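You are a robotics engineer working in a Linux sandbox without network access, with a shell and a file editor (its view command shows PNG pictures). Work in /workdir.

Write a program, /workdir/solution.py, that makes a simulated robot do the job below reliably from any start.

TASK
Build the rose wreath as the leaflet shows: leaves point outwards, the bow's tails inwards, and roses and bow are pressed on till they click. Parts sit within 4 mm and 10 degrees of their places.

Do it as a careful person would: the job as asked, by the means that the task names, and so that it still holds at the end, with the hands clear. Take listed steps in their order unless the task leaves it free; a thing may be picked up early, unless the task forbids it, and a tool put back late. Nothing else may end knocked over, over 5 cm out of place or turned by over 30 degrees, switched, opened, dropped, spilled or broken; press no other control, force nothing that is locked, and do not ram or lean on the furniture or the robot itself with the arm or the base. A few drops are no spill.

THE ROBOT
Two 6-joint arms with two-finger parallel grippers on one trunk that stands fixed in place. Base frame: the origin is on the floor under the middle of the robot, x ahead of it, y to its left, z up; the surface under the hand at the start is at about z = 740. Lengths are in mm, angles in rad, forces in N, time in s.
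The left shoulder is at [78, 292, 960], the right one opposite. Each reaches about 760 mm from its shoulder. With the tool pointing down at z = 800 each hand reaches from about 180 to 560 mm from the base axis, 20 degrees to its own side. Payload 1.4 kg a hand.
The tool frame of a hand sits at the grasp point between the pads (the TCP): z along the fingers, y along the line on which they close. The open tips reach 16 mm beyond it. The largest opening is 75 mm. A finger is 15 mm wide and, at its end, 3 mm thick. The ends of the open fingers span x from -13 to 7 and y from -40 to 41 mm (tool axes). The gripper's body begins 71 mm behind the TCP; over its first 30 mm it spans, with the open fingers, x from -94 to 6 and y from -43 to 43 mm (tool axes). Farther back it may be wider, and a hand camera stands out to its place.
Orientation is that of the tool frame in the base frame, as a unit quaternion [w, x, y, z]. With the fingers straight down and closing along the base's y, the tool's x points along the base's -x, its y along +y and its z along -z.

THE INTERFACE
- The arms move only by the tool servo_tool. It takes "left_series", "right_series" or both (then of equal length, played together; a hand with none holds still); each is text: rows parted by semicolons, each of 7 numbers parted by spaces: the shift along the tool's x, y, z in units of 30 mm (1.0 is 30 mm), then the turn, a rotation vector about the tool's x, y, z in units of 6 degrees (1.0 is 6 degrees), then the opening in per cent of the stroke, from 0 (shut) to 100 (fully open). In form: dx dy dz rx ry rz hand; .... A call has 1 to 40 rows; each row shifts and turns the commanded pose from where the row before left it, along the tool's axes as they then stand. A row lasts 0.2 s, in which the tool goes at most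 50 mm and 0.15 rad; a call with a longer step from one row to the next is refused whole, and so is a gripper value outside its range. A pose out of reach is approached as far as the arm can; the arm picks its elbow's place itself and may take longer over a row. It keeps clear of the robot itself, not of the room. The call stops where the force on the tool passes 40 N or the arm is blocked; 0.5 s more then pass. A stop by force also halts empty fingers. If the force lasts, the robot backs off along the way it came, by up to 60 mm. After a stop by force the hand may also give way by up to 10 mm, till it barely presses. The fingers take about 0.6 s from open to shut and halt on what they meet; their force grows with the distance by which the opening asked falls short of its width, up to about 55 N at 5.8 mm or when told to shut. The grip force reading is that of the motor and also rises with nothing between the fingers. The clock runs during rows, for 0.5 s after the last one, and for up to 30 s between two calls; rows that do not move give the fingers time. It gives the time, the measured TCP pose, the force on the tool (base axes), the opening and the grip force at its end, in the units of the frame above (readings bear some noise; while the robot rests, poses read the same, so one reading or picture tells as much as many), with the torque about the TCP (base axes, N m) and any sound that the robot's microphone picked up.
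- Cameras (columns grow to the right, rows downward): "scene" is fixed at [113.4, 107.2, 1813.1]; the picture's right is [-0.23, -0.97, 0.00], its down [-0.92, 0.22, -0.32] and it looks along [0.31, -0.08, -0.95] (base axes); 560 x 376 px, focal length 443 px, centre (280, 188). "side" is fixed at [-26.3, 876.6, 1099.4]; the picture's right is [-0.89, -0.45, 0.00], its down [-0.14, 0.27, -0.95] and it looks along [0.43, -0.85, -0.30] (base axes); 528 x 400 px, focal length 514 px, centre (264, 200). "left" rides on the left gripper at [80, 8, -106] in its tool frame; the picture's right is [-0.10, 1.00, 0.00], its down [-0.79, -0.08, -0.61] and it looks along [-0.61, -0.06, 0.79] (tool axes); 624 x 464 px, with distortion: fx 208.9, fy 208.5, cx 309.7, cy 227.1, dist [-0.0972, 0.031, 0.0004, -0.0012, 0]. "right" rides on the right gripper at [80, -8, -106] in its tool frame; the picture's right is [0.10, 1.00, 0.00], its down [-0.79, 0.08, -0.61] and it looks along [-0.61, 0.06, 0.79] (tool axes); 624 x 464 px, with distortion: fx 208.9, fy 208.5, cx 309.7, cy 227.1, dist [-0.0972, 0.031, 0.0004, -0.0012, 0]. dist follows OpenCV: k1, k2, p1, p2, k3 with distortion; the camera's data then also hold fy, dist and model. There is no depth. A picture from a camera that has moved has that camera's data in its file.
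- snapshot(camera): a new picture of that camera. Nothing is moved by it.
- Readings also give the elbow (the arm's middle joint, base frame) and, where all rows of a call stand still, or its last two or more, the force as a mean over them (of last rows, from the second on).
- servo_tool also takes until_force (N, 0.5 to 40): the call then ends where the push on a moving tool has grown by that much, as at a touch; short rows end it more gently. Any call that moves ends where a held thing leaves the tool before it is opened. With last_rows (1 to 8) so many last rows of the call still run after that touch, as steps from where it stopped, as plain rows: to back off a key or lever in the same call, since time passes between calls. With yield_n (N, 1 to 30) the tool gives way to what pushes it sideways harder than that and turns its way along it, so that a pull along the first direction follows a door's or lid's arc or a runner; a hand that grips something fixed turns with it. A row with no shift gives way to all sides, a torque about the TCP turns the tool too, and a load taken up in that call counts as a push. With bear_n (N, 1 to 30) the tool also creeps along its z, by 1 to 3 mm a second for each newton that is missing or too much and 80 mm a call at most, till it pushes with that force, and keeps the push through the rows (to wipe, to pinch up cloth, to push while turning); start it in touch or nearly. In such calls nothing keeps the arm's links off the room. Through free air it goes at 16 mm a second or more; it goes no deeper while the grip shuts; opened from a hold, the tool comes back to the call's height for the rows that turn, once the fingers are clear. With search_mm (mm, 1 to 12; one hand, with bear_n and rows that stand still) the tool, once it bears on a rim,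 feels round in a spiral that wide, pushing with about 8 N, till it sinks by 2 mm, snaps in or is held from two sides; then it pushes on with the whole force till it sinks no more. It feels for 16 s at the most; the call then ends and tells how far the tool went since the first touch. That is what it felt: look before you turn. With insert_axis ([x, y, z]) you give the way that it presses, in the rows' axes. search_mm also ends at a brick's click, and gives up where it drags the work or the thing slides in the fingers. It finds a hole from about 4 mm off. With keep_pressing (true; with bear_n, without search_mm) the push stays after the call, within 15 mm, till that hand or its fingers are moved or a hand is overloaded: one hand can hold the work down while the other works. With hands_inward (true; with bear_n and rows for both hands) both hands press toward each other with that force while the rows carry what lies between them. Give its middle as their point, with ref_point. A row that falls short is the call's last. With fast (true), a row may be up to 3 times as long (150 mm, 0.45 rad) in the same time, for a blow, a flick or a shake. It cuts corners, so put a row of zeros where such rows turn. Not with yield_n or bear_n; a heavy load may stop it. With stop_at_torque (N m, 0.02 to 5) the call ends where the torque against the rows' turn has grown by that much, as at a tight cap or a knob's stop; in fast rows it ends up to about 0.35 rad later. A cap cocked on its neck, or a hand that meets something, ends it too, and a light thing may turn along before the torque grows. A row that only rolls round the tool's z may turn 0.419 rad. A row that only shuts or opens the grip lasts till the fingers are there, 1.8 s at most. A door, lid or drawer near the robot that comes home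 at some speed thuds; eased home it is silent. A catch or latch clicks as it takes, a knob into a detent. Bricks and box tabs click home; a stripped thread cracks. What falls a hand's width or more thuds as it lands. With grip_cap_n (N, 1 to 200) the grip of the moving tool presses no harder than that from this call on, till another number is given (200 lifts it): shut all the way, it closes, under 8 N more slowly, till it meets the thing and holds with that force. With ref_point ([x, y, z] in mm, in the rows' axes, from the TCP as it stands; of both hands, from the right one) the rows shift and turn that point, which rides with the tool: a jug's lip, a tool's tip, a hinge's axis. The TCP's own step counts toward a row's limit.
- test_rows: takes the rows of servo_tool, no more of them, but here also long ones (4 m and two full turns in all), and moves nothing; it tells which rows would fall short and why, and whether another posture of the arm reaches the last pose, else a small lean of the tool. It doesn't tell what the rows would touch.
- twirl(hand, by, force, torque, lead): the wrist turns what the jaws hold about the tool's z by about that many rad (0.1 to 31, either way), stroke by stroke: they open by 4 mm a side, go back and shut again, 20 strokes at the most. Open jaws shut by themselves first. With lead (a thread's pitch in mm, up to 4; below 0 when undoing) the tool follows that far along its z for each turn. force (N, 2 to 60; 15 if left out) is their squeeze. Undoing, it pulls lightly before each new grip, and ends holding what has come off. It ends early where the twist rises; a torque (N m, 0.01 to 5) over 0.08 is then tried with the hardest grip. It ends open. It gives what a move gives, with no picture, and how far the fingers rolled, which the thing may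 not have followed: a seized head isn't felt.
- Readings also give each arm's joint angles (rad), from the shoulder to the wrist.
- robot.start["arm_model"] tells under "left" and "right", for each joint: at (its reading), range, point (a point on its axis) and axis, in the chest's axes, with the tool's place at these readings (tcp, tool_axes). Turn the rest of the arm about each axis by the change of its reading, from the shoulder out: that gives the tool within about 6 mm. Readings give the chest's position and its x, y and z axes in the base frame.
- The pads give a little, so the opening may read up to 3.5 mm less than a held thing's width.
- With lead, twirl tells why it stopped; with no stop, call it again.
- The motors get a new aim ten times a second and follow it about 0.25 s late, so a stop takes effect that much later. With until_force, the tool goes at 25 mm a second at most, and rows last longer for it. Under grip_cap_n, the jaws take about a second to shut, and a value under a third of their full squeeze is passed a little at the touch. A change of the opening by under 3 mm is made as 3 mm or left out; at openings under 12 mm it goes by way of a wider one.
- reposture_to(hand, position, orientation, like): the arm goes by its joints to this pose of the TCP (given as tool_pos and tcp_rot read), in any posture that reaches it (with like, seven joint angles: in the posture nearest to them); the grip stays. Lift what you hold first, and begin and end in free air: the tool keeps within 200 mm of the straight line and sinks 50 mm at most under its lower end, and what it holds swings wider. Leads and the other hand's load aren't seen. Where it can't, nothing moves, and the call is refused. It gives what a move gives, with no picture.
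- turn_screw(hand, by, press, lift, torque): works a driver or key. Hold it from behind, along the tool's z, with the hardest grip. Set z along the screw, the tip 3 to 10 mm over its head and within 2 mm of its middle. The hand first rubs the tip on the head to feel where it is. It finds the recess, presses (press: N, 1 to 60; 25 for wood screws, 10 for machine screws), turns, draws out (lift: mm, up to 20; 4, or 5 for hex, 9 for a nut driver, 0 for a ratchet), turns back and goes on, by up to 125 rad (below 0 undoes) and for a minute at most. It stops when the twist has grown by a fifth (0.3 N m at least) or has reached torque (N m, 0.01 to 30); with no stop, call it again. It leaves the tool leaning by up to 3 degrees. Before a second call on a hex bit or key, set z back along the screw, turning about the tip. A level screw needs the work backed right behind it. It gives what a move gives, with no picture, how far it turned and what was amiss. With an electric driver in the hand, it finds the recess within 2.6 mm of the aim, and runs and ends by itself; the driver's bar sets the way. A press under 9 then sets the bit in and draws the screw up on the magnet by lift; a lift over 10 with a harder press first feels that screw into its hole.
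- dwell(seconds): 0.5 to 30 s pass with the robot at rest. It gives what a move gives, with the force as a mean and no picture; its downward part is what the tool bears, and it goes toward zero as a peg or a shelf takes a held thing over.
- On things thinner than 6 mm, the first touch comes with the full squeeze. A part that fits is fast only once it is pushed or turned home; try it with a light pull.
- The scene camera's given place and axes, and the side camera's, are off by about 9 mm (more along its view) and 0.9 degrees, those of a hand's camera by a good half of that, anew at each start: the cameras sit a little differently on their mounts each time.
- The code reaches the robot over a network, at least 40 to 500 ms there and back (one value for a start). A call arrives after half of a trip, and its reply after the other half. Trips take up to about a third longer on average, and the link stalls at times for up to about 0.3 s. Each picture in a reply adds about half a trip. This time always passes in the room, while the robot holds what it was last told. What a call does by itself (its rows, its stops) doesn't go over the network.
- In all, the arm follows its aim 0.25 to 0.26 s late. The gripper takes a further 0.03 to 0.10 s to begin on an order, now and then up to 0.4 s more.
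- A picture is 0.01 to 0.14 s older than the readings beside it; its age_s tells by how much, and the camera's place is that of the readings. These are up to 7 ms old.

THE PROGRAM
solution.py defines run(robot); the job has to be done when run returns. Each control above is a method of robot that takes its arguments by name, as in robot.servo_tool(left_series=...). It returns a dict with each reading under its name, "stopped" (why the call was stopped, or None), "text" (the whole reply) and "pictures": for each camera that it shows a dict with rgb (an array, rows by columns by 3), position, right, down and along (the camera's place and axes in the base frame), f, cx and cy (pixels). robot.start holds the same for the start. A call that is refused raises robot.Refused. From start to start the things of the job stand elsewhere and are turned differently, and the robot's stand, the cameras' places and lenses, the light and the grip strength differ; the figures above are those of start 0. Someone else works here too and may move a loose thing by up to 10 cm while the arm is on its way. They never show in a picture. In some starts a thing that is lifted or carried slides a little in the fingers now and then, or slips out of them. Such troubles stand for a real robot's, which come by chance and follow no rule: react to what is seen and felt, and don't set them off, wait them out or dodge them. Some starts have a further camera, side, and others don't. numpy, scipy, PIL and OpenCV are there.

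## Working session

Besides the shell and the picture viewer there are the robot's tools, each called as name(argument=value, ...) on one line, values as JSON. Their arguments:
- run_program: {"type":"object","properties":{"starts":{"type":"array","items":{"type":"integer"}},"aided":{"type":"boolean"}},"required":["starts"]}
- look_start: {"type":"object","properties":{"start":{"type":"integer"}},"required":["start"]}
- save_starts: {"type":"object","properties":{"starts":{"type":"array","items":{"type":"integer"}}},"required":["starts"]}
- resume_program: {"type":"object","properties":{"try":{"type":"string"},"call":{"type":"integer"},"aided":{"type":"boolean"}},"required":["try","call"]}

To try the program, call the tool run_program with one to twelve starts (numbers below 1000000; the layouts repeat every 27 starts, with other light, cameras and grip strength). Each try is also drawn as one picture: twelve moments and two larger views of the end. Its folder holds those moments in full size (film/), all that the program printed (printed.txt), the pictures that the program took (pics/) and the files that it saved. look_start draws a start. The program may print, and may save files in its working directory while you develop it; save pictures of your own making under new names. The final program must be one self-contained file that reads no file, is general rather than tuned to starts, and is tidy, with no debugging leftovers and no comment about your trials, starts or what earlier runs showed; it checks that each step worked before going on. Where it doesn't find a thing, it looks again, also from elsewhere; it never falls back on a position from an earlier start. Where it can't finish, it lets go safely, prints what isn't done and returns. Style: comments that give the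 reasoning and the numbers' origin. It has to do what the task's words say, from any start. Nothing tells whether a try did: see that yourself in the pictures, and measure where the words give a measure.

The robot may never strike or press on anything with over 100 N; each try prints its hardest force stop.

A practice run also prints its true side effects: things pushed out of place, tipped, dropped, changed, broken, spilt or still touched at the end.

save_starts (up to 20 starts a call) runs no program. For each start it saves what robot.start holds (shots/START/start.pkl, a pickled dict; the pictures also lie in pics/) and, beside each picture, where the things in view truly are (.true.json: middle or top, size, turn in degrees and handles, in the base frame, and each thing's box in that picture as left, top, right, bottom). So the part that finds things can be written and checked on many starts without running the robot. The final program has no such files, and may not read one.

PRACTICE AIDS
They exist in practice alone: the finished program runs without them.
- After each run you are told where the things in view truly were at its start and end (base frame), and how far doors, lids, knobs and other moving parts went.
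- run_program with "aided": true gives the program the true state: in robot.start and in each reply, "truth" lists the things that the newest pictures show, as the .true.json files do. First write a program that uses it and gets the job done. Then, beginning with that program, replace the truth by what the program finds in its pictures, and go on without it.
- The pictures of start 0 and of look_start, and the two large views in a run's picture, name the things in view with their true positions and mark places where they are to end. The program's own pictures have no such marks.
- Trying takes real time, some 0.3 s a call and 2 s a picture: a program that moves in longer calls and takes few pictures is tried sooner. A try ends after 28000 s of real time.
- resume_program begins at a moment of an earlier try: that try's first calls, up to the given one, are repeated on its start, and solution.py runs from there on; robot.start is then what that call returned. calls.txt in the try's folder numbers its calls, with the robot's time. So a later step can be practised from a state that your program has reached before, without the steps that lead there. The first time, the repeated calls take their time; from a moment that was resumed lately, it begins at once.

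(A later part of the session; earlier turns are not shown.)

```bash
cd /workdir && cat src/a_base.py src/b_arm.py
```

```text
import contextlib
import copy
import functools
import itertools
import re

import cv2
import numpy as np
from scipy.linalg import block_diag
from scipy.spatial.distance import cdist
from scipy.spatial.transform import Rotation

def say(*a): pass  #DEV
def mark(*a, **k): pass  #DEV
def note(*a): pass  #DEV
def checkpoint(*a): pass  #DEV
# Lengths are in mm and angles in rad; a pose is a 4x4 matrix.
DEG = np.pi / 180
UP = np.array([0.0, 0.0, 1.0])
TABLE, BOARD_TOP = 740.0, 754.0
TOOL_DOWN = np.diag([-1.0, 1.0, -1.0])  # fingers straight down, closing along the base's y


# ---------------------------------------------------------------- geometry

def rot(vector):
    return cv2.Rodrigues(np.asarray(vector, float))[0]


def rotvec(R):
    return Rotation.from_matrix(R).as_rotvec()


def rot_x(angle):
    return rot([angle, 0, 0])


def rot_y(angle):
    return rot([0, angle, 0])


def rot_z(angle):
    return rot([0, 0, angle])


def pose(R=None, p=(0, 0, 0)):
    T = np.eye(4)
    if R is not None:
        T[:3, :3] = R
    T[:3, 3] = p
    return T


def inv(T):
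    return pose(T[:3, :3].T, -T[:3, :3].T @ T[:3, 3])


def apply(T, points):
    return np.asarray(points, float) @ T[:3, :3].T + T[:3, 3]


def shifted(T, offset):
    return pose(T[:3, :3], T[:3, 3] + offset)


def unit(v):
    return v / np.maximum(np.linalg.norm(v, axis=-1, keepdims=True), 1e-9)


def wrap(angle):
    return (angle + np.pi) % (2 * np.pi) - np.pi


def gap(A, B):
    """Distance and angle between two poses."""
    return np.linalg.norm(A[:3, 3] - B[:3, 3]), np.linalg.norm(rotvec(A[:3, :3].T @ B[:3, :3]))


def nudge(T, move, pivot):
    """Turn a pose about a pivot by move[3:], then shift it by move[:3]."""
    R = rot(move[3:])
    return pose(R, pivot - R @ pivot + move[:3]) @ T


def twist(A, B, pivot):
    """The move that nudges A into B."""
    D = B @ inv(A)
    return np.r_[apply(D, pivot) - pivot, rotvec(D[:3, :3])]


def screws(axes, points, pivot):
    """The moves at a pivot that unit turns about some axes make, as columns."""
    return np.vstack([np.cross(axes, pivot - points).T, np.transpose(axes)])


def freedoms(T, pivot):
    """The moves at a pivot that unit shifts along, and unit turns about, a frame's own axes make."""
    return np.hstack([np.vstack([T[:3, :3], np.zeros((3, 3))]), screws(T[:3, :3].T, T[:3, 3], pivot)])


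def small(move):
    return pose(rot(move[3:]), move[:3])


def heading_of(T):
    return np.arctan2(T[1, 0], T[0, 0])


def tilt_of(T):
    return np.arccos(np.clip(T[..., 2, 2], -1, 1))


def between(A, B, share):
    turn = rot(rotvec(B[:3, :3] @ A[:3, :3].T) * share)
    return pose(turn @ A[:3, :3], A[:3, 3] + share * (B[:3, 3] - A[:3, 3]))


def line(A, B, step):
    """Poses from A (left out) to B, at most a step and 0.12 rad apart."""
    distance, angle = gap(A, B)
    count = int(max(distance / step, angle / 0.12)) + 1
    return np.array([between(A, B, (i + 1) / count) for i in range(count)])


class Kinematics:
    """One arm: a yaw joint, three parallel pitch joints, a sideways wrist joint and a roll."""

    JOINTS = [0, 1, 3, 4, 5, 6]  # the third of the seven readings is always zero
    SQUARE = np.array([0, 0, 1, 1, 1, 0]) * np.pi / 2  # arm straight ahead, tool straight down

    def __init__(self, model, chest):
        self.at = np.array(model["at"])[self.JOINTS]
        self.points = np.array(model["point"])[self.JOINTS] + chest
        self.axes = unit(np.array(model["axis"])[self.JOINTS])
        self.tool = pose(Rotation.from_matrix(np.array(model["tool_axes"]).T).as_matrix(), np.array(model["tcp"]) + chest)
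        self.low, self.high = np.array(model["range"])[self.JOINTS].T
        # Restate the arm in its square posture, in which the inverse has a closed form.
        tool, self.points, axes = self.chain(self.SQUARE)
        self.at, self.axes, self.tool = self.SQUARE, np.round(axes), pose(TOOL_DOWN, tool[:3, 3])
        self.signs = self.axes.sum(1)
        self.foot = self.points[0, :2]
        wrist = np.array([self.points[5, 0], self.foot[1], self.points[4, 2]])
        self.wrist_in_tool = apply(inv(self.tool), wrist)
        plane = np.c_[self.points[1:4, 0] - self.foot[0], self.points[1:4, 2]]
        self.shoulder = plane[0]
        self.links = np.array([plane[1] - plane[0], plane[2] - plane[1], [wrist[0] - self.foot[0], wrist[2]] - plane[2]])

    def chain(self, q):
        """The tool's pose, and a point on and the direction of each joint's axis."""
        T, points, axes = np.eye(4), [], []
        for point, axis, angle in zip(self.points, self.axes, q - self.at):
            points.append(apply(T, point))
            axes.append(T[:3, :3] @ axis)
            R = rot(axis * angle)
            T = T @ pose(R, point - R @ point)
        return T @ self.tool, np.array(points), np.array(axes)

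    def forward(self, q):
        return self.chain(q)[0]

    def jacobian(self, q):
        T, points, axes = self.chain(q)
        return screws(axes, points, T[:3, 3])

    def inverse(self, T):
        """Joint angles for one pose or a stack of them; where it is too short, the arm is stretched out."""
        R, p = T[..., :3, :3], T[..., :3, 3]
        wrist = p + R @ self.wrist_in_tool
        dx, dy = wrist[..., 0] - self.foot[0], wrist[..., 1] - self.foot[1]
        azimuth = np.arctan2(dy, dx)
        c, s = np.cos(azimuth)[..., None], np.sin(azimuth)[..., None]
        M = R @ TOOL_DOWN
        row_x, row_y, row_z = c * M[..., 0, :] + s * M[..., 1, :], c * M[..., 1, :] - s * M[..., 0, :], M[..., 2, :]
        lean = -np.arcsin(np.clip(row_y[..., 2], -1, 1))
        pitch = np.arctan2(row_x[..., 2], row_z[..., 2])
        roll = np.arctan2(row_y[..., 0], row_y[..., 1])
        lengths = np.linalg.norm(self.links, axis=1)
        rests = np.arctan2(self.links[:, 0], self.links[:, 1])
        out = np.hypot(dx, dy) - lengths[2] * np.sin(rests[2] + pitch) - self.shoulder[0]
        up = wrist[..., 2] - lengths[2] * np.cos(rests[2] + pitch) - self.shoulder[1]
        bend = np.arccos(np.clip((out ** 2 + up ** 2 - lengths[0] ** 2 - lengths[1] ** 2) / (2 * lengths[0] * lengths[1]), -1, 1))
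        upper = np.arctan2(out, up) - np.arctan2(lengths[1] * np.sin(bend), lengths[0] + lengths[1] * np.cos(bend))
        first, second = upper - rests[0], bend - rests[1] + rests[0]
        return np.stack([azimuth, first, second, pitch - first - second, lean, roll], -1) * self.signs + self.at

    def margin(self, q):
        """How far the joints are from their stops, and the elbow from 0.3 rad short of stretched out; at -0.1 either is used up."""
        stretched = self.at[2] - np.arctan2(*self.links[1]) + np.arctan2(*self.links[0])
        stops = np.minimum(q - self.low, self.high - q).min(-1)
        return np.minimum(np.minimum(stops, 4 * stops - 0.18), (q[..., 2] - stretched - 0.3) / 2)

    def reaches(self, q):
        return self.margin(q).min() > -0.11
# ---------------------------------------------------------------- the arms

class Trouble(Exception):
    """A step did not work; it is begun again from a fresh look."""


class Arm:
    """One arm: where its tool truly is, and how to bring it to a place in spite of the friction in its joints."""

    BIAS = np.array([0.0, 2.0, 3.0, 0.0, 0.0, 0.0]) / 1000  # the middle of each joint's friction band, reading minus command
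    STIFFNESS = np.array([80.0, 80, 80, 20, 10, 10])  # N m per rad, from the torques read while pressing
    STILL = np.array([0.7, 0.7, 1.0, 1.5, 2.0, 4.0]) / 1000  # smaller joint moves (0.3 mm at the tool) are left out
    # The errors of the readings, as usual value and spread: six numbers each for the joints' zeros, their backlash
    # and their sag per metre of lever, and for the seats of the shoulder and of the camera.
    USUAL = np.r_[np.zeros(6), -0.003, -0.002, -0.0005, -0.0005, -0.0013, -0.0008, np.zeros(18)]
    SPREAD = np.r_[[0.04] * 6, [0.0007] * 6, 1e-6, 0.02, 0.05, 0.05, 0.02, 1e-6,
                   4, 3, 4, 0.006, 0.018, 0.006, 5, 5, 6, 0.007, 0.007, 0.007]

    def __init__(self, robot, side):
        self.robot, self.side, self.sign = robot, side, 1 if side == "left" else -1
        self.kin = Kinematics(robot.start["arm_model"][side], np.array(robot.start["chest position"]))
        self.shoulder = pose(None, [*self.kin.foot, self.kin.shoulder[1]])
        self.errors = self.USUAL.copy()
        self.slack = np.zeros(6)  # the side of its backlash on which each joint lies, -1 to 1
        self.opening = 100.0
        self.load = self.grasp = None  # the part in the fingers, and the grasp's number
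        self.hold = self.anchor = None  # its pose in the tool frame: as last seen, and as it was last known from all sides
        self.dropped = self.clicked = False
        self.parking = pose(rot_z(0.9 * self.sign) @ TOOL_DOWN, [200, 520 * self.sign, 930])  # out of the scene camera's way
        self.q = None
        self.take(robot.start)
        self.command = self.read
        self.mount = inv(self.read) @ camera_pose(robot.start["pictures"][side])

    # ---- where it is

    def take(self, reply):
        self.reply = reply
        w, x, y, z = reply[self.side + "_tcp_rot"]
        self.note(pose(Rotation.from_quat([x, y, z, w]).as_matrix(), reply[self.side + "_tool_pos"]))
        self.width = reply[self.side + "_width"]
        self.force = np.array(reply.get(self.side + "_mean force", reply[self.side + "_ft_force"]))  #DEV
        self.clicked |= bool(re.search("snap|click", str(reply.get("heard"))))

    def note(self, read):
        q = self.kin.inverse(read)
        if self.q is not None:
            self.slack = np.clip(self.slack + (q - self.q) / 0.004, -1, 1)
        self.read, self.q = read, q

    def seat(self):
        return self.shoulder @ small(self.errors[18:24]) @ inv(self.shoulder)

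    def bends(self, q, slack):
        """What each of the joints' 18 errors is multiplied by."""
        return np.array([np.ones(6), slack, self.kin.jacobian(q)[2] / 1000])

    def bend(self, q, slack):
        return (self.bends(q, slack) * self.errors[:18].reshape(3, 6)).sum(0)

    @property
    def tool(self):
        return self.seat() @ self.kin.forward(self.q + self.bend(self.q, self.slack))

    @property
    def eye(self):
        """The camera in the tool frame."""
        return self.mount @ small(self.errors[24:])

    def camera(self, q, slack):
        """The camera's true pose at these readings, and its move for a unit of each error."""
        bends, seat = self.bends(q, slack), self.seat()
        tool, points, axes = self.kin.chain(q + (bends * self.errors[:18].reshape(3, 6)).sum(0))
        T = seat @ tool @ self.eye
        joints = screws(axes @ seat[:3, :3].T, apply(seat, points), T[:3, 3])
        return T, np.hstack([*(joints * bends[:, None]), freedoms(self.shoulder, T[:3, 3]), freedoms(T, T[:3, 3])])

    def posture(self, T):
        """Readings at which the tool truly has this pose (or these poses), without the backlash."""
        q = self.kin.inverse(inv(self.seat()) @ T)
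        return q - self.bend(np.reshape(q, (-1, 6))[-1], np.zeros(6))

    def room(self, T):
        return self.kin.margin(self.posture(T))

    # ---- moving

    def band(self, q):
        """A joint only starts once its command leads by enough to break its friction, so it rests within a band round the command.

        These are the half widths, from steps to and fro; they grow with the weight that the shoulder and the wrist bear."""
        angles = (q - self.kin.at) * self.kin.signs
        upper, pitch, side = np.abs(np.sin([angles[1], angles[1:4].sum(), angles[4]]))
        return np.array([7, 16 + 14 * upper, 15, 11 + 9.5 * pitch, 11 + 8 * side, 10.5]) / 1000

    def send(self, poses, lag=50.0):
        """Play commanded poses, cut into rows within the limits of 50 mm and 0.15 rad; the tool may stay behind by lag."""
        rows = [self.command]
        for T in poses:
            start = rows[-1]
            distance, angle = gap(start, T)
            count = int(max(distance / 48, angle / 0.145)) + 1
            rows += [between(start, T, (i + 1) / count) for i in range(count)]
        for begin in range(1, len(rows), 40):
            series = []
            for T in rows[begin:begin + 40]:
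                step = inv(self.command) @ T
                move = np.r_[step[:3, 3].round(1), rotvec(step[:3, :3]).round(3)]  # the robot keeps no finer steps
                series.append(" ".join(f"{x:.6f}" for x in [*move[:3] / 30, *move[3:] / (6 * DEG), self.opening]))
                self.command = self.command @ small(move)
            self.take(self.robot.servo_tool(**{self.side + "_series": "; ".join(series)}))
            if self.reply["stopped"]:
                self.stopped(rows[begin - 1:])
            if max(np.multiply(gap(self.read, self.command), [1, 300])) > lag:
                self.command = self.read
                raise Trouble("the %s arm fell short" % self.side)

    def stopped(self, rows):
        """After a stop the command is the measured pose, or lies on that row's line as far along as the tool got."""
        why, self.command = self.reply["stopped"], self.read
        told = re.search(r"row (\d+)", why)
        if told and "measured" not in why:
            start, end = rows[min(int(told[1]), len(rows) - 1) - 1:][:2]
            way = unit(end[:3, 3] - start[:3, 3])
            self.command = shifted(start, way * ((self.read - start)[:3, 3] @ way))
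        self.dropped |= "left the tool" in why
        raise Trouble(why)

    def follow(self, path, lead=1.0, rest=2, touching=False, trim=0.0):
        """Run through postures, each joint's command leading by its friction band, and by a trim if one is given."""
        if not self.kin.reaches(path[-1]):
            raise Trouble("a place is out of the %s arm's reach" % self.side)
        before, band = self.q, self.band(path[-1])
        held = np.clip(self.kin.inverse(self.command) - self.q + self.BIAS, -0.6 * band, 0.6 * band)
        poses, way, run = [], np.zeros(6), np.zeros(6)
        for q in path:
            moves = np.abs(q - before) > self.STILL
            turned = moves & (np.sign(q - before) != way)
            way = np.where(moves, np.sign(q - before), way)
            run = np.where(turned, 0, run) + np.where(moves, np.abs(q - before), 0)
            before = np.where(moves, q, before)
            poses.append(self.kin.forward(before - self.BIAS + np.where(way == 0, held, lead * way * band + trim)))
        self.send(poses + poses[-1:] * rest)
        # The command is not reported.  A joint that has run rests at the edge of its band, which shows it.
        aim = self.kin.inverse(self.command)
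        miss = self.q - self.BIAS + way * band - aim
        self.command = self.kin.forward(aim + np.where(run > 0.03, np.where(np.abs(miss) > 0.015, 0.7, 0.25) * miss, 0) * (not touching))

    def go(self, T, within=None, step=40.0, touching=False, done=None):
        """Move along a straight line; with a tolerance, stop a little short and then settle."""
        if within is None or not self.near(T, 4):
            path = self.posture(line(self.tool, T, step))
            self.follow(path - self.errors[6:12] * np.sign(path[-1] - self.q), 1.0 if within is None else 0.85, touching=touching)
        if within is not None:
            self.settle(T, within, done or (lambda: self.near(T, within)))

    def near(self, T, within):
        distance, angle = gap(self.tool, T)
        return max(distance, 70 * angle) < within

    def settle(self, T, within, done):
        """Nudge each joint's command till the tool is near enough; a joint that must turn back first crosses its band."""
        goal, moved, band = self.posture(T), np.ones(6, bool), self.band(self.q)
        for _ in range(10):
            if done() or not self.kin.reaches(goal):
                break
            miss = goal - self.q - self.errors[6:12] * self.slack
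            if _ > 5: say("      settle", (miss * 1000).round(), ((self.kin.inverse(self.command) - self.q + self.BIAS) * 1000).round(), self.force)  #DEV
            lead = self.kin.inverse(self.command) - self.q + self.BIAS
            way, before = np.sign(miss), self.q
            pushed = np.maximum(way * lead + np.abs(miss) * 0.8 + np.where(moved, 0, 0.12 * band), 0.6 * band + 0.6 * np.abs(miss))
            wanted = np.abs(miss) > self.STILL * within * 1.2
            lead = np.where(wanted, way * np.minimum(pushed, 1.7 * band + np.abs(miss)), np.clip(lead, -0.6 * band, 0.6 * band))
            aim = self.kin.forward(self.q - self.BIAS + lead)
            self.send([between(self.command, aim, 0.7)] + [aim] * 3)
            moved = ~wanted | (way * (self.q - before) > 0.3 * np.abs(miss))

    def stroke(self, A, B, trim):
        """Move slowly from one pose to another; gives the trim that would have ended it exactly there."""
        path = self.posture(line(A, B, 3))
        self.follow(path, touching=True, trim=trim)
        return trim + path[-1] - self.q

    def swoop(self, point):
        """How a point in the hand moves for a turn of the shoulder that takes it down."""
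        _, joints, axes = self.kin.chain(self.q)
        return np.cross(axes[1], point - joints[1])

    def sink(self, point, depth):
        """Lower a point in the hand by the shoulder alone, till it is so much deeper or is held up.

        The way is slanted, but true to 0.3 mm; if all joints take part, their friction bends it by 1 to 3 mm."""
        rest, band, lever = self.q, self.band(self.q)[1], -self.swoop(point)[2]
        own, sunk, lead = apply(inv(self.tool), point), 0.0, 0.8 * band
        while sunk < depth - 0.7 and lead < 1.7 * band + depth / lever:
            step, before = min(depth - sunk, 4.0), sunk
            lead += step / lever
            aim = self.kin.forward(rest - self.BIAS + lead * np.eye(6)[1])
            self.send([between(self.command, aim, 0.7)] + [aim] * 3)
            sunk = (point - apply(self.tool, own))[2]
            say("      sink %.1f lead %.0f" % (sunk, lead * 1000), self.force)  #DEV
            if before > 1.2 and sunk - before < 0.25 * step:
                break

    def swing(self, T):
        """Move with all joints turning evenly, which never leaves their ranges."""
        goal = self.posture(T)
        count = int(np.abs((goal - self.q) * [1, 1, 1, 0.8, 0.6, 0.6]).max() / 0.07) + 1
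        self.follow(np.linspace(self.q, goal, count + 1)[1:])

    def grip(self, width):
        self.opening = np.clip(width / 0.75, 0, 100)
        self.send([self.command] * 5, np.inf)

    def strain(self, point, force):
        """How far each joint's command has to lie past its place for the hand to push on a point with a force."""
        read, joints, axes = self.kin.chain(self.q)
        return force @ screws(axes, joints, apply(read @ inv(self.tool), point))[:3] / 1000 / self.STIFFNESS

    def press(self, point, forces):
        """Push a point of the held part straight down, harder and harder, till it clicks; strained so, the wrist does not tilt."""
        rest, strain = self.q, self.strain(point, -UP)
        with contextlib.suppress(Trouble):  # so far from its command, the arm may be stopped as blocked
            for force in forces:
                if not self.clicked:
                    self.send([self.kin.forward(rest + force * strain)] * 5, np.inf)
                    say('      press', force, self.force.round(1), ((self.q - rest) * 1000).round(), self.reply.get("heard"))  #DEV
        self.send([self.kin.forward(rest)] * 4)
```

```bash
cd /workdir && cat src/h_bench.py src/f_space.py
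```

```text
# ---------------------------------------------------------------- the bench: moving about and looking

class Part:
    """One of the sixteen parts; once it sits on an arc, its pose follows that arc's."""

    def __init__(self, kind, T):
        self.kind, self.shape, self.host, self.local = kind, SHAPES[kind], None, T
        self.seat, self.setbacks, self.pushes = None, 0, 0
        self.failed = set()  # the arms and grips with which it could not be fitted
        self.missed = False  # whether the last picture on the way to it failed to show it

    @property
    def T(self):
        return self.local if self.host is None else self.host.T @ self.local

    @T.setter
    def T(self, T):
        self.local = T if self.host is None else inv(self.host.T) @ T

    @property
    def middle(self):
        return apply(self.T, self.shape.middle)


class Bench:
    """Both arms, and what is known of the table and the things on it."""

    def __init__(self, robot):
        self.robot = robot
        self.arms = [Arm(robot, "left"), Arm(robot, "right")]
        self.parts, self.ground, self.calibration, self.scene_pose = [], Heights(), None, None
        self.tints = {}  # for each camera, the colours of the table and of the boards

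    def other(self, arm):
        return self.arms[arm is self.arms[0]]

    def nearest_arm(self, point):
        return min(self.arms, key=lambda arm: np.linalg.norm(arm.kin.foot - point[:2]))

    def things(self, *skipped):
        skipped += tuple(arm.load for arm in self.arms)
        return [(part.shape, part.T) for part in self.parts if part not in skipped]

    def around(self, point, *skipped, radius=190):
        return [(shape, T) for shape, T in self.things(*skipped) if np.linalg.norm(apply(T, shape.middle) - point) < radius]

    def heights(self, *skipped):
        return self.ground.including(self.things(*skipped))

    def airspace(self):
        """The heights for moving about: a part, 33 mm high, may lie anywhere, since things get moved unseen."""
        return Heights(np.maximum(self.heights().top, np.minimum(self.ground.top, BOARD_TOP) + 33))

    # ---- moving

    def route(self, arm, goal, heights, balls=None):
        """The lowest free way to a pose: up, across with the joints turning evenly, and down."""
        start, seat, width = arm.tool, arm.seat(), max(arm.width, arm.opening * 0.75)
        least = min(-0.04, arm.room(start) - 0.01, arm.room(goal) - 0.01)
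        low, high = sorted((start[2, 3], goal[2, 3]))
        for level in (low, high, *(high + rise for rise in (12, 25, 40, 60, 90, 130, 190))):
            first, last = (self.raised(arm, T, level) for T in (start, goal))
            ends = arm.kin.inverse(inv(seat) @ np.array([first, last]))
            if not arm.kin.reaches(ends[1]):
                continue
            count = int(np.abs((ends[1] - ends[0]) * [1, 1, 1, 0.8, 0.6, 0.6]).max() / 0.04) + 1
            swept = np.array([seat @ arm.kin.forward(q) for q in np.linspace(*ends, 2 * (count // 2) + 3)])
            even = swept.copy()
            even[:, 2, 3] = np.linspace(first[2, 3], last[2, 3], len(even))
            for across in (even, swept):
                # The tool strays by about a centimetre on the move; the ends may lie closer than that beside something tall.
                free = heights.free(across, width, 12, 7)
                if level > high + 30:
                    close = np.linalg.norm(across[:, None, :3, 3] - across[[0, -1], :3, 3], axis=2).min(1) < 40
                    free[close] = heights.free(across[close], width, -4, 7)
                if arm.room(across).min() > least and free.all() and (not arm.load or heights.clears(across @ arm.hold, arm.load.shape.sparse, 14, 8).all()):
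                    legs = [(start, first, line(start, first, 25)), (first, last, across[2::2]), (last, goal, line(last, goal, 25))]
                    legs = [arm.posture(leg) for A, B, leg in legs if gap(A, B)[0] + 100 * gap(A, B)[1] > 1]
                    berth = balls and min(30, apart(arm_balls(arm, arm.q), balls) - 12)
                    if not balls or all(apart(arm_balls(arm, q), balls) > berth for leg in legs for q in leg):
                        return legs
        return None

    def raised(self, arm, T, level):
        """A pose lifted to a level; an arm that is nearly stretched out draws in as it rises."""
        rise, inward = max(0, level - T[2, 3]), unit(np.r_[arm.kin.foot - T[:2, 3], 0])
        options = np.array([shifted(T, rise * (UP + share * inward)) for share in (0, 0.25, 0.5, 0.8)])
        return options[np.minimum(arm.room(options), min(0, arm.room(T) - 0.01)).argmax()]

    def back_off(self, arm, heights, balls):
        """Rise out of a tight place, away from the other arm."""
        options = [line(arm.tool, shifted(arm.tool, 45.0 * way), 15) for way in grid([-2, -1, 0, 1, 2], [-2, -1, 0, 1, 2], [1, 2])]
        gaps = [min(apart(arm_balls(arm, q), balls) for q in arm.posture(path[2::2]))
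                if arm.room(path[-1]) > 0 and heights.free(path[2:], arm.width).all() else -np.inf for path in options]
        if max(gaps) > min(30, apart(arm_balls(arm, arm.q), balls)):
            arm.go(options[np.argmax(gaps)][-1], step=20)

    def travel(self, arm, goal):
        """Bring an arm to a pose; the other one first makes way, unless it holds a part."""
        other, heights = self.other(arm), self.airspace()
        if not other.load and goal is not arm.parking:
            with contextlib.suppress(Trouble):
                self.park(other)
        balls = arm_balls(other, other.q)
        legs = self.route(arm, goal, heights, balls)
        if legs is None:
            self.back_off(arm, heights, balls)
            legs = self.route(arm, goal, heights, balls)
        if legs is None:
            raise Trouble("no free way for the %s arm" % arm.side)
        for leg in legs:
            arm.follow(leg, rest=1)

    def park(self, arm):
        other = self.other(arm)
        if gap(arm.tool, arm.parking)[0] > 40:
            if not other.load and self.route(arm, arm.parking, self.airspace(), arm_balls(other, other.q)) is None:
                self.travel(other, other.parking)
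            self.travel(arm, arm.parking)

    # ---- looking

    def snap(self, arm, learn=False):
        """A picture by a hand's camera; the boards' edges in it can refine the calibration."""
        reply = self.robot.snapshot(camera=arm.side)
        picture = reply["pictures"][arm.side]
        arm.note(camera_pose(picture) @ inv(arm.mount))
        view = View(picture, arm.camera(arm.q, arm.slack)[0], *self.tints.get(arm.side, ()))
        view.arm, view.q, view.slack, view.width = arm, arm.q, arm.slack, arm.width
        view = view.behind([(hand_shape(round(each.width)), each.tool) for each in self.arms])
        if learn:
            self.calibration.measure(view.behind(self.things()))
            self.calibration.solve(1)
            view.T = arm.camera(arm.q, arm.slack)[0]
        note(self, view, reply)  #DEV
        return view

    def overview(self):
        """A picture by the scene camera, with both arms out of its way."""
        for arm in self.arms:
            self.park(arm)
        return View(self.robot.snapshot(camera="scene")["pictures"]["scene"], self.scene_pose, *self.tints.get("scene", ()))

    def viewpoints(self, arm, targets, distances, wish, heights):
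        """Free poses from which the camera sees some points, the best first; wish gives the cost of each direction to look from."""
        target, other, sightlines = targets.mean(0), self.other(arm), self.heights()
        R = leaning(arm, target, grid(np.arange(-0.5, 1.3, 0.2), np.arange(-0.9, 0.91, 0.3), np.arange(-1.8, 1.9, 0.36)))
        # The fingers hide the lower half of the picture; these directions lie in the upper one.
        sights = [distance * unit(np.array([a, b, 1.0])) for distance in distances for a in (-0.3, -0.12) for b in (-0.5, 0, 0.5)]
        T = np.concatenate([stack(R, target - R @ (arm.eye[:3, 3] + sight)) for sight in sights])
        T = T[arm.room(T) > 0.06]
        T = T[heights.free(T, 75, 20, 12)]
        if not len(T):
            return
        eyes, postures = (T @ arm.eye)[:, :3, 3], arm.posture(T)
        rays = targets[:, None] + (eyes[:, None] - targets)[:, :, None] * np.linspace(0.2, 1, 12)[:, None]
        blocked = rays[..., 2] < sightlines.under(rays, 4)
        balls = arm_balls(other, other.q)
        if other.load:  # the balls are made smaller, as what they hold has gaps
            blocked |= (np.linalg.norm(rays[..., None, :] - balls[0][1:], axis=-1) < 0.75 * balls[1][1:]).any(-1)
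        hidden = blocked.any(2).mean(1)
        costs = wish(unit(eyes - target)) + np.linalg.norm(eyes - target, axis=1) / 250 + 0.08 * np.abs(postures - arm.q).max(1) + 4 * hidden
        for i in np.argsort(costs):
            # A hand that is watched still has to sink and lean, hence the wide berth.
            if hidden[i] < 0.65 and (not other.load or apart(arm_balls(arm, postures[i]), balls) > 45):
                self.last = costs[i], hidden[i], np.linalg.norm(eyes[i] - target), unit(eyes[i] - target)  #DEV
                yield T[i]

    def stand(self, targets, wish, arms, distances=(165, 215, 290)):
        """Bring the first of some arms that can see some points to its viewpoint, and give that arm."""
        heights = self.airspace()
        for arm in arms:
            other = self.other(arm)
            for T in itertools.islice(self.viewpoints(arm, np.reshape(targets, (-1, 3)), distances, wish, heights), 0, 24, 4):
                if self.route(arm, T, heights, other.load and arm_balls(other, other.q)) is not None:
                    self.travel(arm, T)
                    return arm
        raise Trouble("no viewpoint")

    def close_views(self, point, count=2):
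        """Pictures of a point from steeply above, and then from other sides."""
        arm, views = self.nearest_arm(point), []
        for _ in range(count):
            had = unit(np.reshape([view.T[:3, 3] - point for view in views], (-1, 3)))
            wish = lambda ways: 3 * np.maximum(ways @ had.T - 0.6, 0).sum(1) + np.abs(ways[:, 2] - (0.65 if views else 0.9)) * (1 if views else 3)
            views.append(self.snap(self.stand(point, wish, [arm, self.other(arm)]), learn=True))
        return views

    # ---- getting to know the table

    def calibrate(self):
        """Find the two boards from above, learn the arms' errors from pictures of them, and map the table."""
        for arm in self.arms:
            arm.swing(arm.parking)
        scene, turns = self.overview(), np.arange(-24, 25, 2) * DEG
        first = find_board(scene, (280, -560), (620, 680), turns)[1]
        sides = ((-620, first[1] - 380), (first[1] + 380, 740))  # the gap between the boards is wider than the wreath
        second = max((find_board(scene, (280, low), (620, high), turns) for low, high in sides if low < high), key=lambda found: found[0])[1]
        boards = sorted((first, second), key=lambda place: -place[1])
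        self.calibration, views = Calibration(self.arms, boards), []
        for arm, own in zip(self.arms, boards):
            for between_boards, distance, roll, out, side in Calibration.POSTURES:
                target = np.r_[np.mean(boards, 0)[:2] if between_boards else own[:2], TABLE]
                R = leaning(arm, target, grid(out + np.arange(0, 0.8, 0.1), [side * arm.sign], [roll * arm.sign]))
                T = stack(R, target - R @ (arm.eye[:3, 3] + distance * np.array([-0.2, 0, 0.98])))
                for reachable in T[arm.room(T) > 0.1][:1]:
                    arm.swing(reachable)
                    views.append(self.snap(arm))
            arm.swing(arm.parking)
            views.append(self.snap(arm))
        self.calibration.start(views)
        boards = self.calibration.boards
        guesses = [Guess(BOARD, lying(place), loose(1e-3, 1e-5), [scene], trust=on_top) for place in boards]
        fit(guesses, (12, 8, 5, 3, 2, 2), [loose(12, 0.016)])
        scene.T = self.scene_pose = guesses[0].views[0].T
        points = np.vstack([apply(lying(place, BOARD_TOP), at_height(grid(*[np.arange(-100, 101, 8)] * 2), 0)) for place in boards])
        for name, own in (("scene", [scene]), *((arm.side, [view for view in views if view.arm is arm]) for arm in self.arms)):
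            board = np.median(np.concatenate([view.board_tints(points) for view in own]))
            self.tints[name] = np.median([view.wood for view in own], 0), board
            for view in own:
                view.board = board
        self.ground = map_table([scene] + views, boards)
        for arm in self.arms:  # no picture shows the table under a parked hand, but there is room, as the hand is there
            under = self.ground.within(arm.parking[:3, 3], 200)
            self.ground.top[under] = np.minimum(self.ground.top, np.maximum(Heights().top, arm.parking[2, 3] - 60))[under]
        return [scene] + views

    def missing(self):
        return [kind for kind, count in STOCK.items() for _ in range(count - sum(part.kind == kind for part in self.parts))]

    def recount(self, views):
        """Find missing parts in some pictures; whatever is doubtful in them gets a closer look."""
        find_parts(views, self.ground, self.things, self.missing, self.close_views, lambda kind, T: self.parts.append(Part(kind, T)))

    def hunt(self):
        """Look all over the table for missing parts."""
        views, boards = [self.overview()], self.calibration.boards
        for y in np.linspace(boards[0, 1] + 130, boards[1, 1] - 190, 4):
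            for x in boards[:, 0].mean() + np.array([-130, 170]):
                point = np.array([x, y, BOARD_TOP]) + np.r_[np.random.uniform(-30, 30, 2), 0]
                with contextlib.suppress(Trouble):
                    views.append(self.snap(self.stand(point, lambda ways: 3 - 3 * ways[:, 2], [self.nearest_arm(point)], (270, 330)), learn=True))
        self.recount(views)

    def inspect(self, part, hints=()):
        """Measure a loose part's pose from near by, and give the pictures; if it is not there any more, look for it."""
        views = self.close_views(part.middle)
        for last in (False, True):
            near = [view.behind(self.around(part.middle, part)) for view in views]
            quality, _, T = search([part.kind], part.middle, 25 if last else 12, near, self.heights(part), [part.T, *hints])
            mark(views, "look %.2f" % quality, (part.kind, T))  #DEV
            if quality > (FOUND if last else SURE):
                part.T = T
                return views
            if not last:
                views += self.close_views(part.middle, 3)[1:]
        self.parts.remove(part)
        self.recount(views)
        raise Trouble("the %s is not where it was" % NAMES[part.kind])
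# ---------------------------------------------------------------- room to move

def stack(R, p):
    """Poses from stacks of rotations and places."""
    T = np.zeros(np.broadcast_shapes(np.shape(R)[:-2], np.shape(p)[:-1]) + (4, 4))
    T[..., :3, :3], T[..., :3, 3], T[..., 3, 3] = R, p, 1
    return T


def spread_out(T, points):
    """The same points carried by each pose of a stack."""
    return points.astype(np.float32) @ T[:, :3, :3].transpose(0, 2, 1).astype(np.float32) + T[:, None, :3, 3].astype(np.float32)


def grid(*axes):
    return np.stack(np.meshgrid(*axes, indexing="ij"), -1).reshape(-1, len(axes))


def finger_back(z):
    """The tool's x at a finger's sloping back; its straight front is at 7 and its end at z = 16."""
    return np.interp(z, [-64, -45, -20, 4, 16], [-94.5, -56.5, -34.5, -13.5, -7])


def finger_points(depths, spacing):
    """Points on both faces of both fingers of a shut gripper."""
    return np.array([[x, side * y, z] for z in depths for side in (-1, 1)
                     for x in np.linspace(finger_back(z), 7, int((7 - finger_back(z)) / spacing) + 2)
                     for y in (0.01, np.interp(z, [-64, -45, -20, 4, 16], [24, 21, 8, 4.5, 3]))])


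TIPS = finger_points((16, 12, 7, 1, -5, -11), 5)
PLATES = finger_points((-21, -33, -45, -55, -64), 14)
BODY = np.vstack([grid(np.linspace(-94, 6, 8), np.linspace(-45, 45, 7), [-72]),  # the rail
                  *(circle(radius, z, 14, (-44, 0)) for radius, z in ((45, -95), (32, -115), (50, -138), (62, -160), (62, -195))),
                  grid(np.linspace(0, 70, 6), [0], [-111]),  # the camera's rod, and its cube of 24 mm
                  grid([-12, 12], [-20, 0, 20], [-12, 12]) @ rot_y(-0.66).T + [87.3, 0, -115.5]])
WRIST = np.array([-44.0, 0, -166])  # a motor stands out from here, away from the robot
# Balls that hold a hand, for keeping the two arms apart: x, y, z and radius.
BALLS = np.array([[0, 0, 0, 42], [-25, 0, -42, 62], [-44, 0, -85, 70], [*WRIST, 70], [35, 0, -111, 25], [87, 0, -115, 28]])


def arm_balls(arm, q):
    tool, joints, axes = arm.kin.chain(q)
    joints[1:4] -= np.outer((joints[1:4] - joints[0]) @ axes[1], axes[1])
    across = np.cross(UP, unit(joints[3] - joints[0]))
    over = unit(np.cross(joints[3] - joints[2], across))  # the forearm runs above the line of its joints
    motor = apply(tool, WRIST) + 65 * unit(np.cross(tool[:3, 2], across))
    links = np.vstack([np.linspace(joints[1], joints[2], 5), np.linspace(joints[2], joints[3], 6) + 25 * over, joints[3], motor])
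    return np.vstack([apply(tool, BALLS[:, :3]), links]), np.r_[BALLS[:, 3], np.full(len(links), 52)]


def apart(first, second):
    """The gap between two sets of balls."""
    return (np.linalg.norm(first[0][:, None] - second[0], axis=2) - first[1][:, None] - second[1]).min()


class Heights:
    """The height of whatever stands on each spot of the table."""

    CELL, CORNER, SIZE = 2.0, np.array([60.0, -820.0]), np.array([450, 820])

    def __init__(self, top=None, table=None):
        if top is None:
            top = np.full(self.SIZE, TABLE, np.float32)
            top[:54] = 888  # the arms keep clear of the robot's own bar, which test_rows shows to end at x = 168
        self.top, self.table = top, table  # the second tells which spots belong to the work space on the table
        self.grown = {}

    def cells(self, points):
        return tuple(np.clip(((points[..., i] - self.CORNER[i]) / self.CELL + 0.5).astype(int), 0, self.SIZE[i] - 1) for i in (0, 1))

    def within(self, point, radius):
        return np.linalg.norm(np.moveaxis(np.indices(self.SIZE), 0, 2) * self.CELL + self.CORNER - point[:2], axis=2) < radius

    def including(self, things):
        top = self.top.copy()
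        for shape, T in things:
            points = apply(T, shape.surface)
            np.maximum.at(top, self.cells(points), points[:, 2])
        return Heights(np.maximum(top, cv2.medianBlur(top, 3)), self.table)

    def under(self, points, radius=0):
        """The greatest height within a radius of each point."""
        size = 2 * max(round(radius / self.CELL), 0) + 1
        if size not in self.grown:
            self.grown[size] = cv2.dilate(self.top, cv2.getStructuringElement(cv2.MORPH_ELLIPSE, (size, size)))
        return self.grown[size][self.cells(points)]

    def room(self, places, level):
        """How far from each place the top stays at a level."""
        flat = (np.abs(self.top - level) < 1) & self.table
        return self.CELL * cv2.distanceTransform(flat.astype(np.uint8), cv2.DIST_L2, 5)[self.cells(places)]

    def clears(self, T, points, beside, above, widths=None):
        """For each pose, whether these points keep their distances; widths opens points on the fingers."""
        world = spread_out(T, points)
        if widths is not None:
            world += np.sign(points[:, 1:2]).astype(np.float32) * (T[:, None, :3, 1] * np.reshape(widths, (-1, 1, 1)) / 2).astype(np.float32)
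        return (world[..., 2] - self.under(world, beside)).min(1, initial=np.inf) > above

    def free(self, T, widths, beside=0, above=0):
        """For each tool pose, whether the hand touches nothing; the distances add to the least ones."""
        motor = spread_out(T, WRIST[None])[:, 0] + 60 * unit([1, 0, 0] - T[:, :3, 2] * T[:, :1, 2])
        widths, free = np.broadcast_to(widths, len(T)), motor[:, 2] - self.under(motor, 56) > 45
        for points, side, top, opens in ((TIPS, 2, 1, True), (BODY, 8, 4, False), (PLATES, 8, 3, True)):
            free[free] = self.clears(T[free], points, side + beside, top + above, widths[free] if opens else None)
        return free
```

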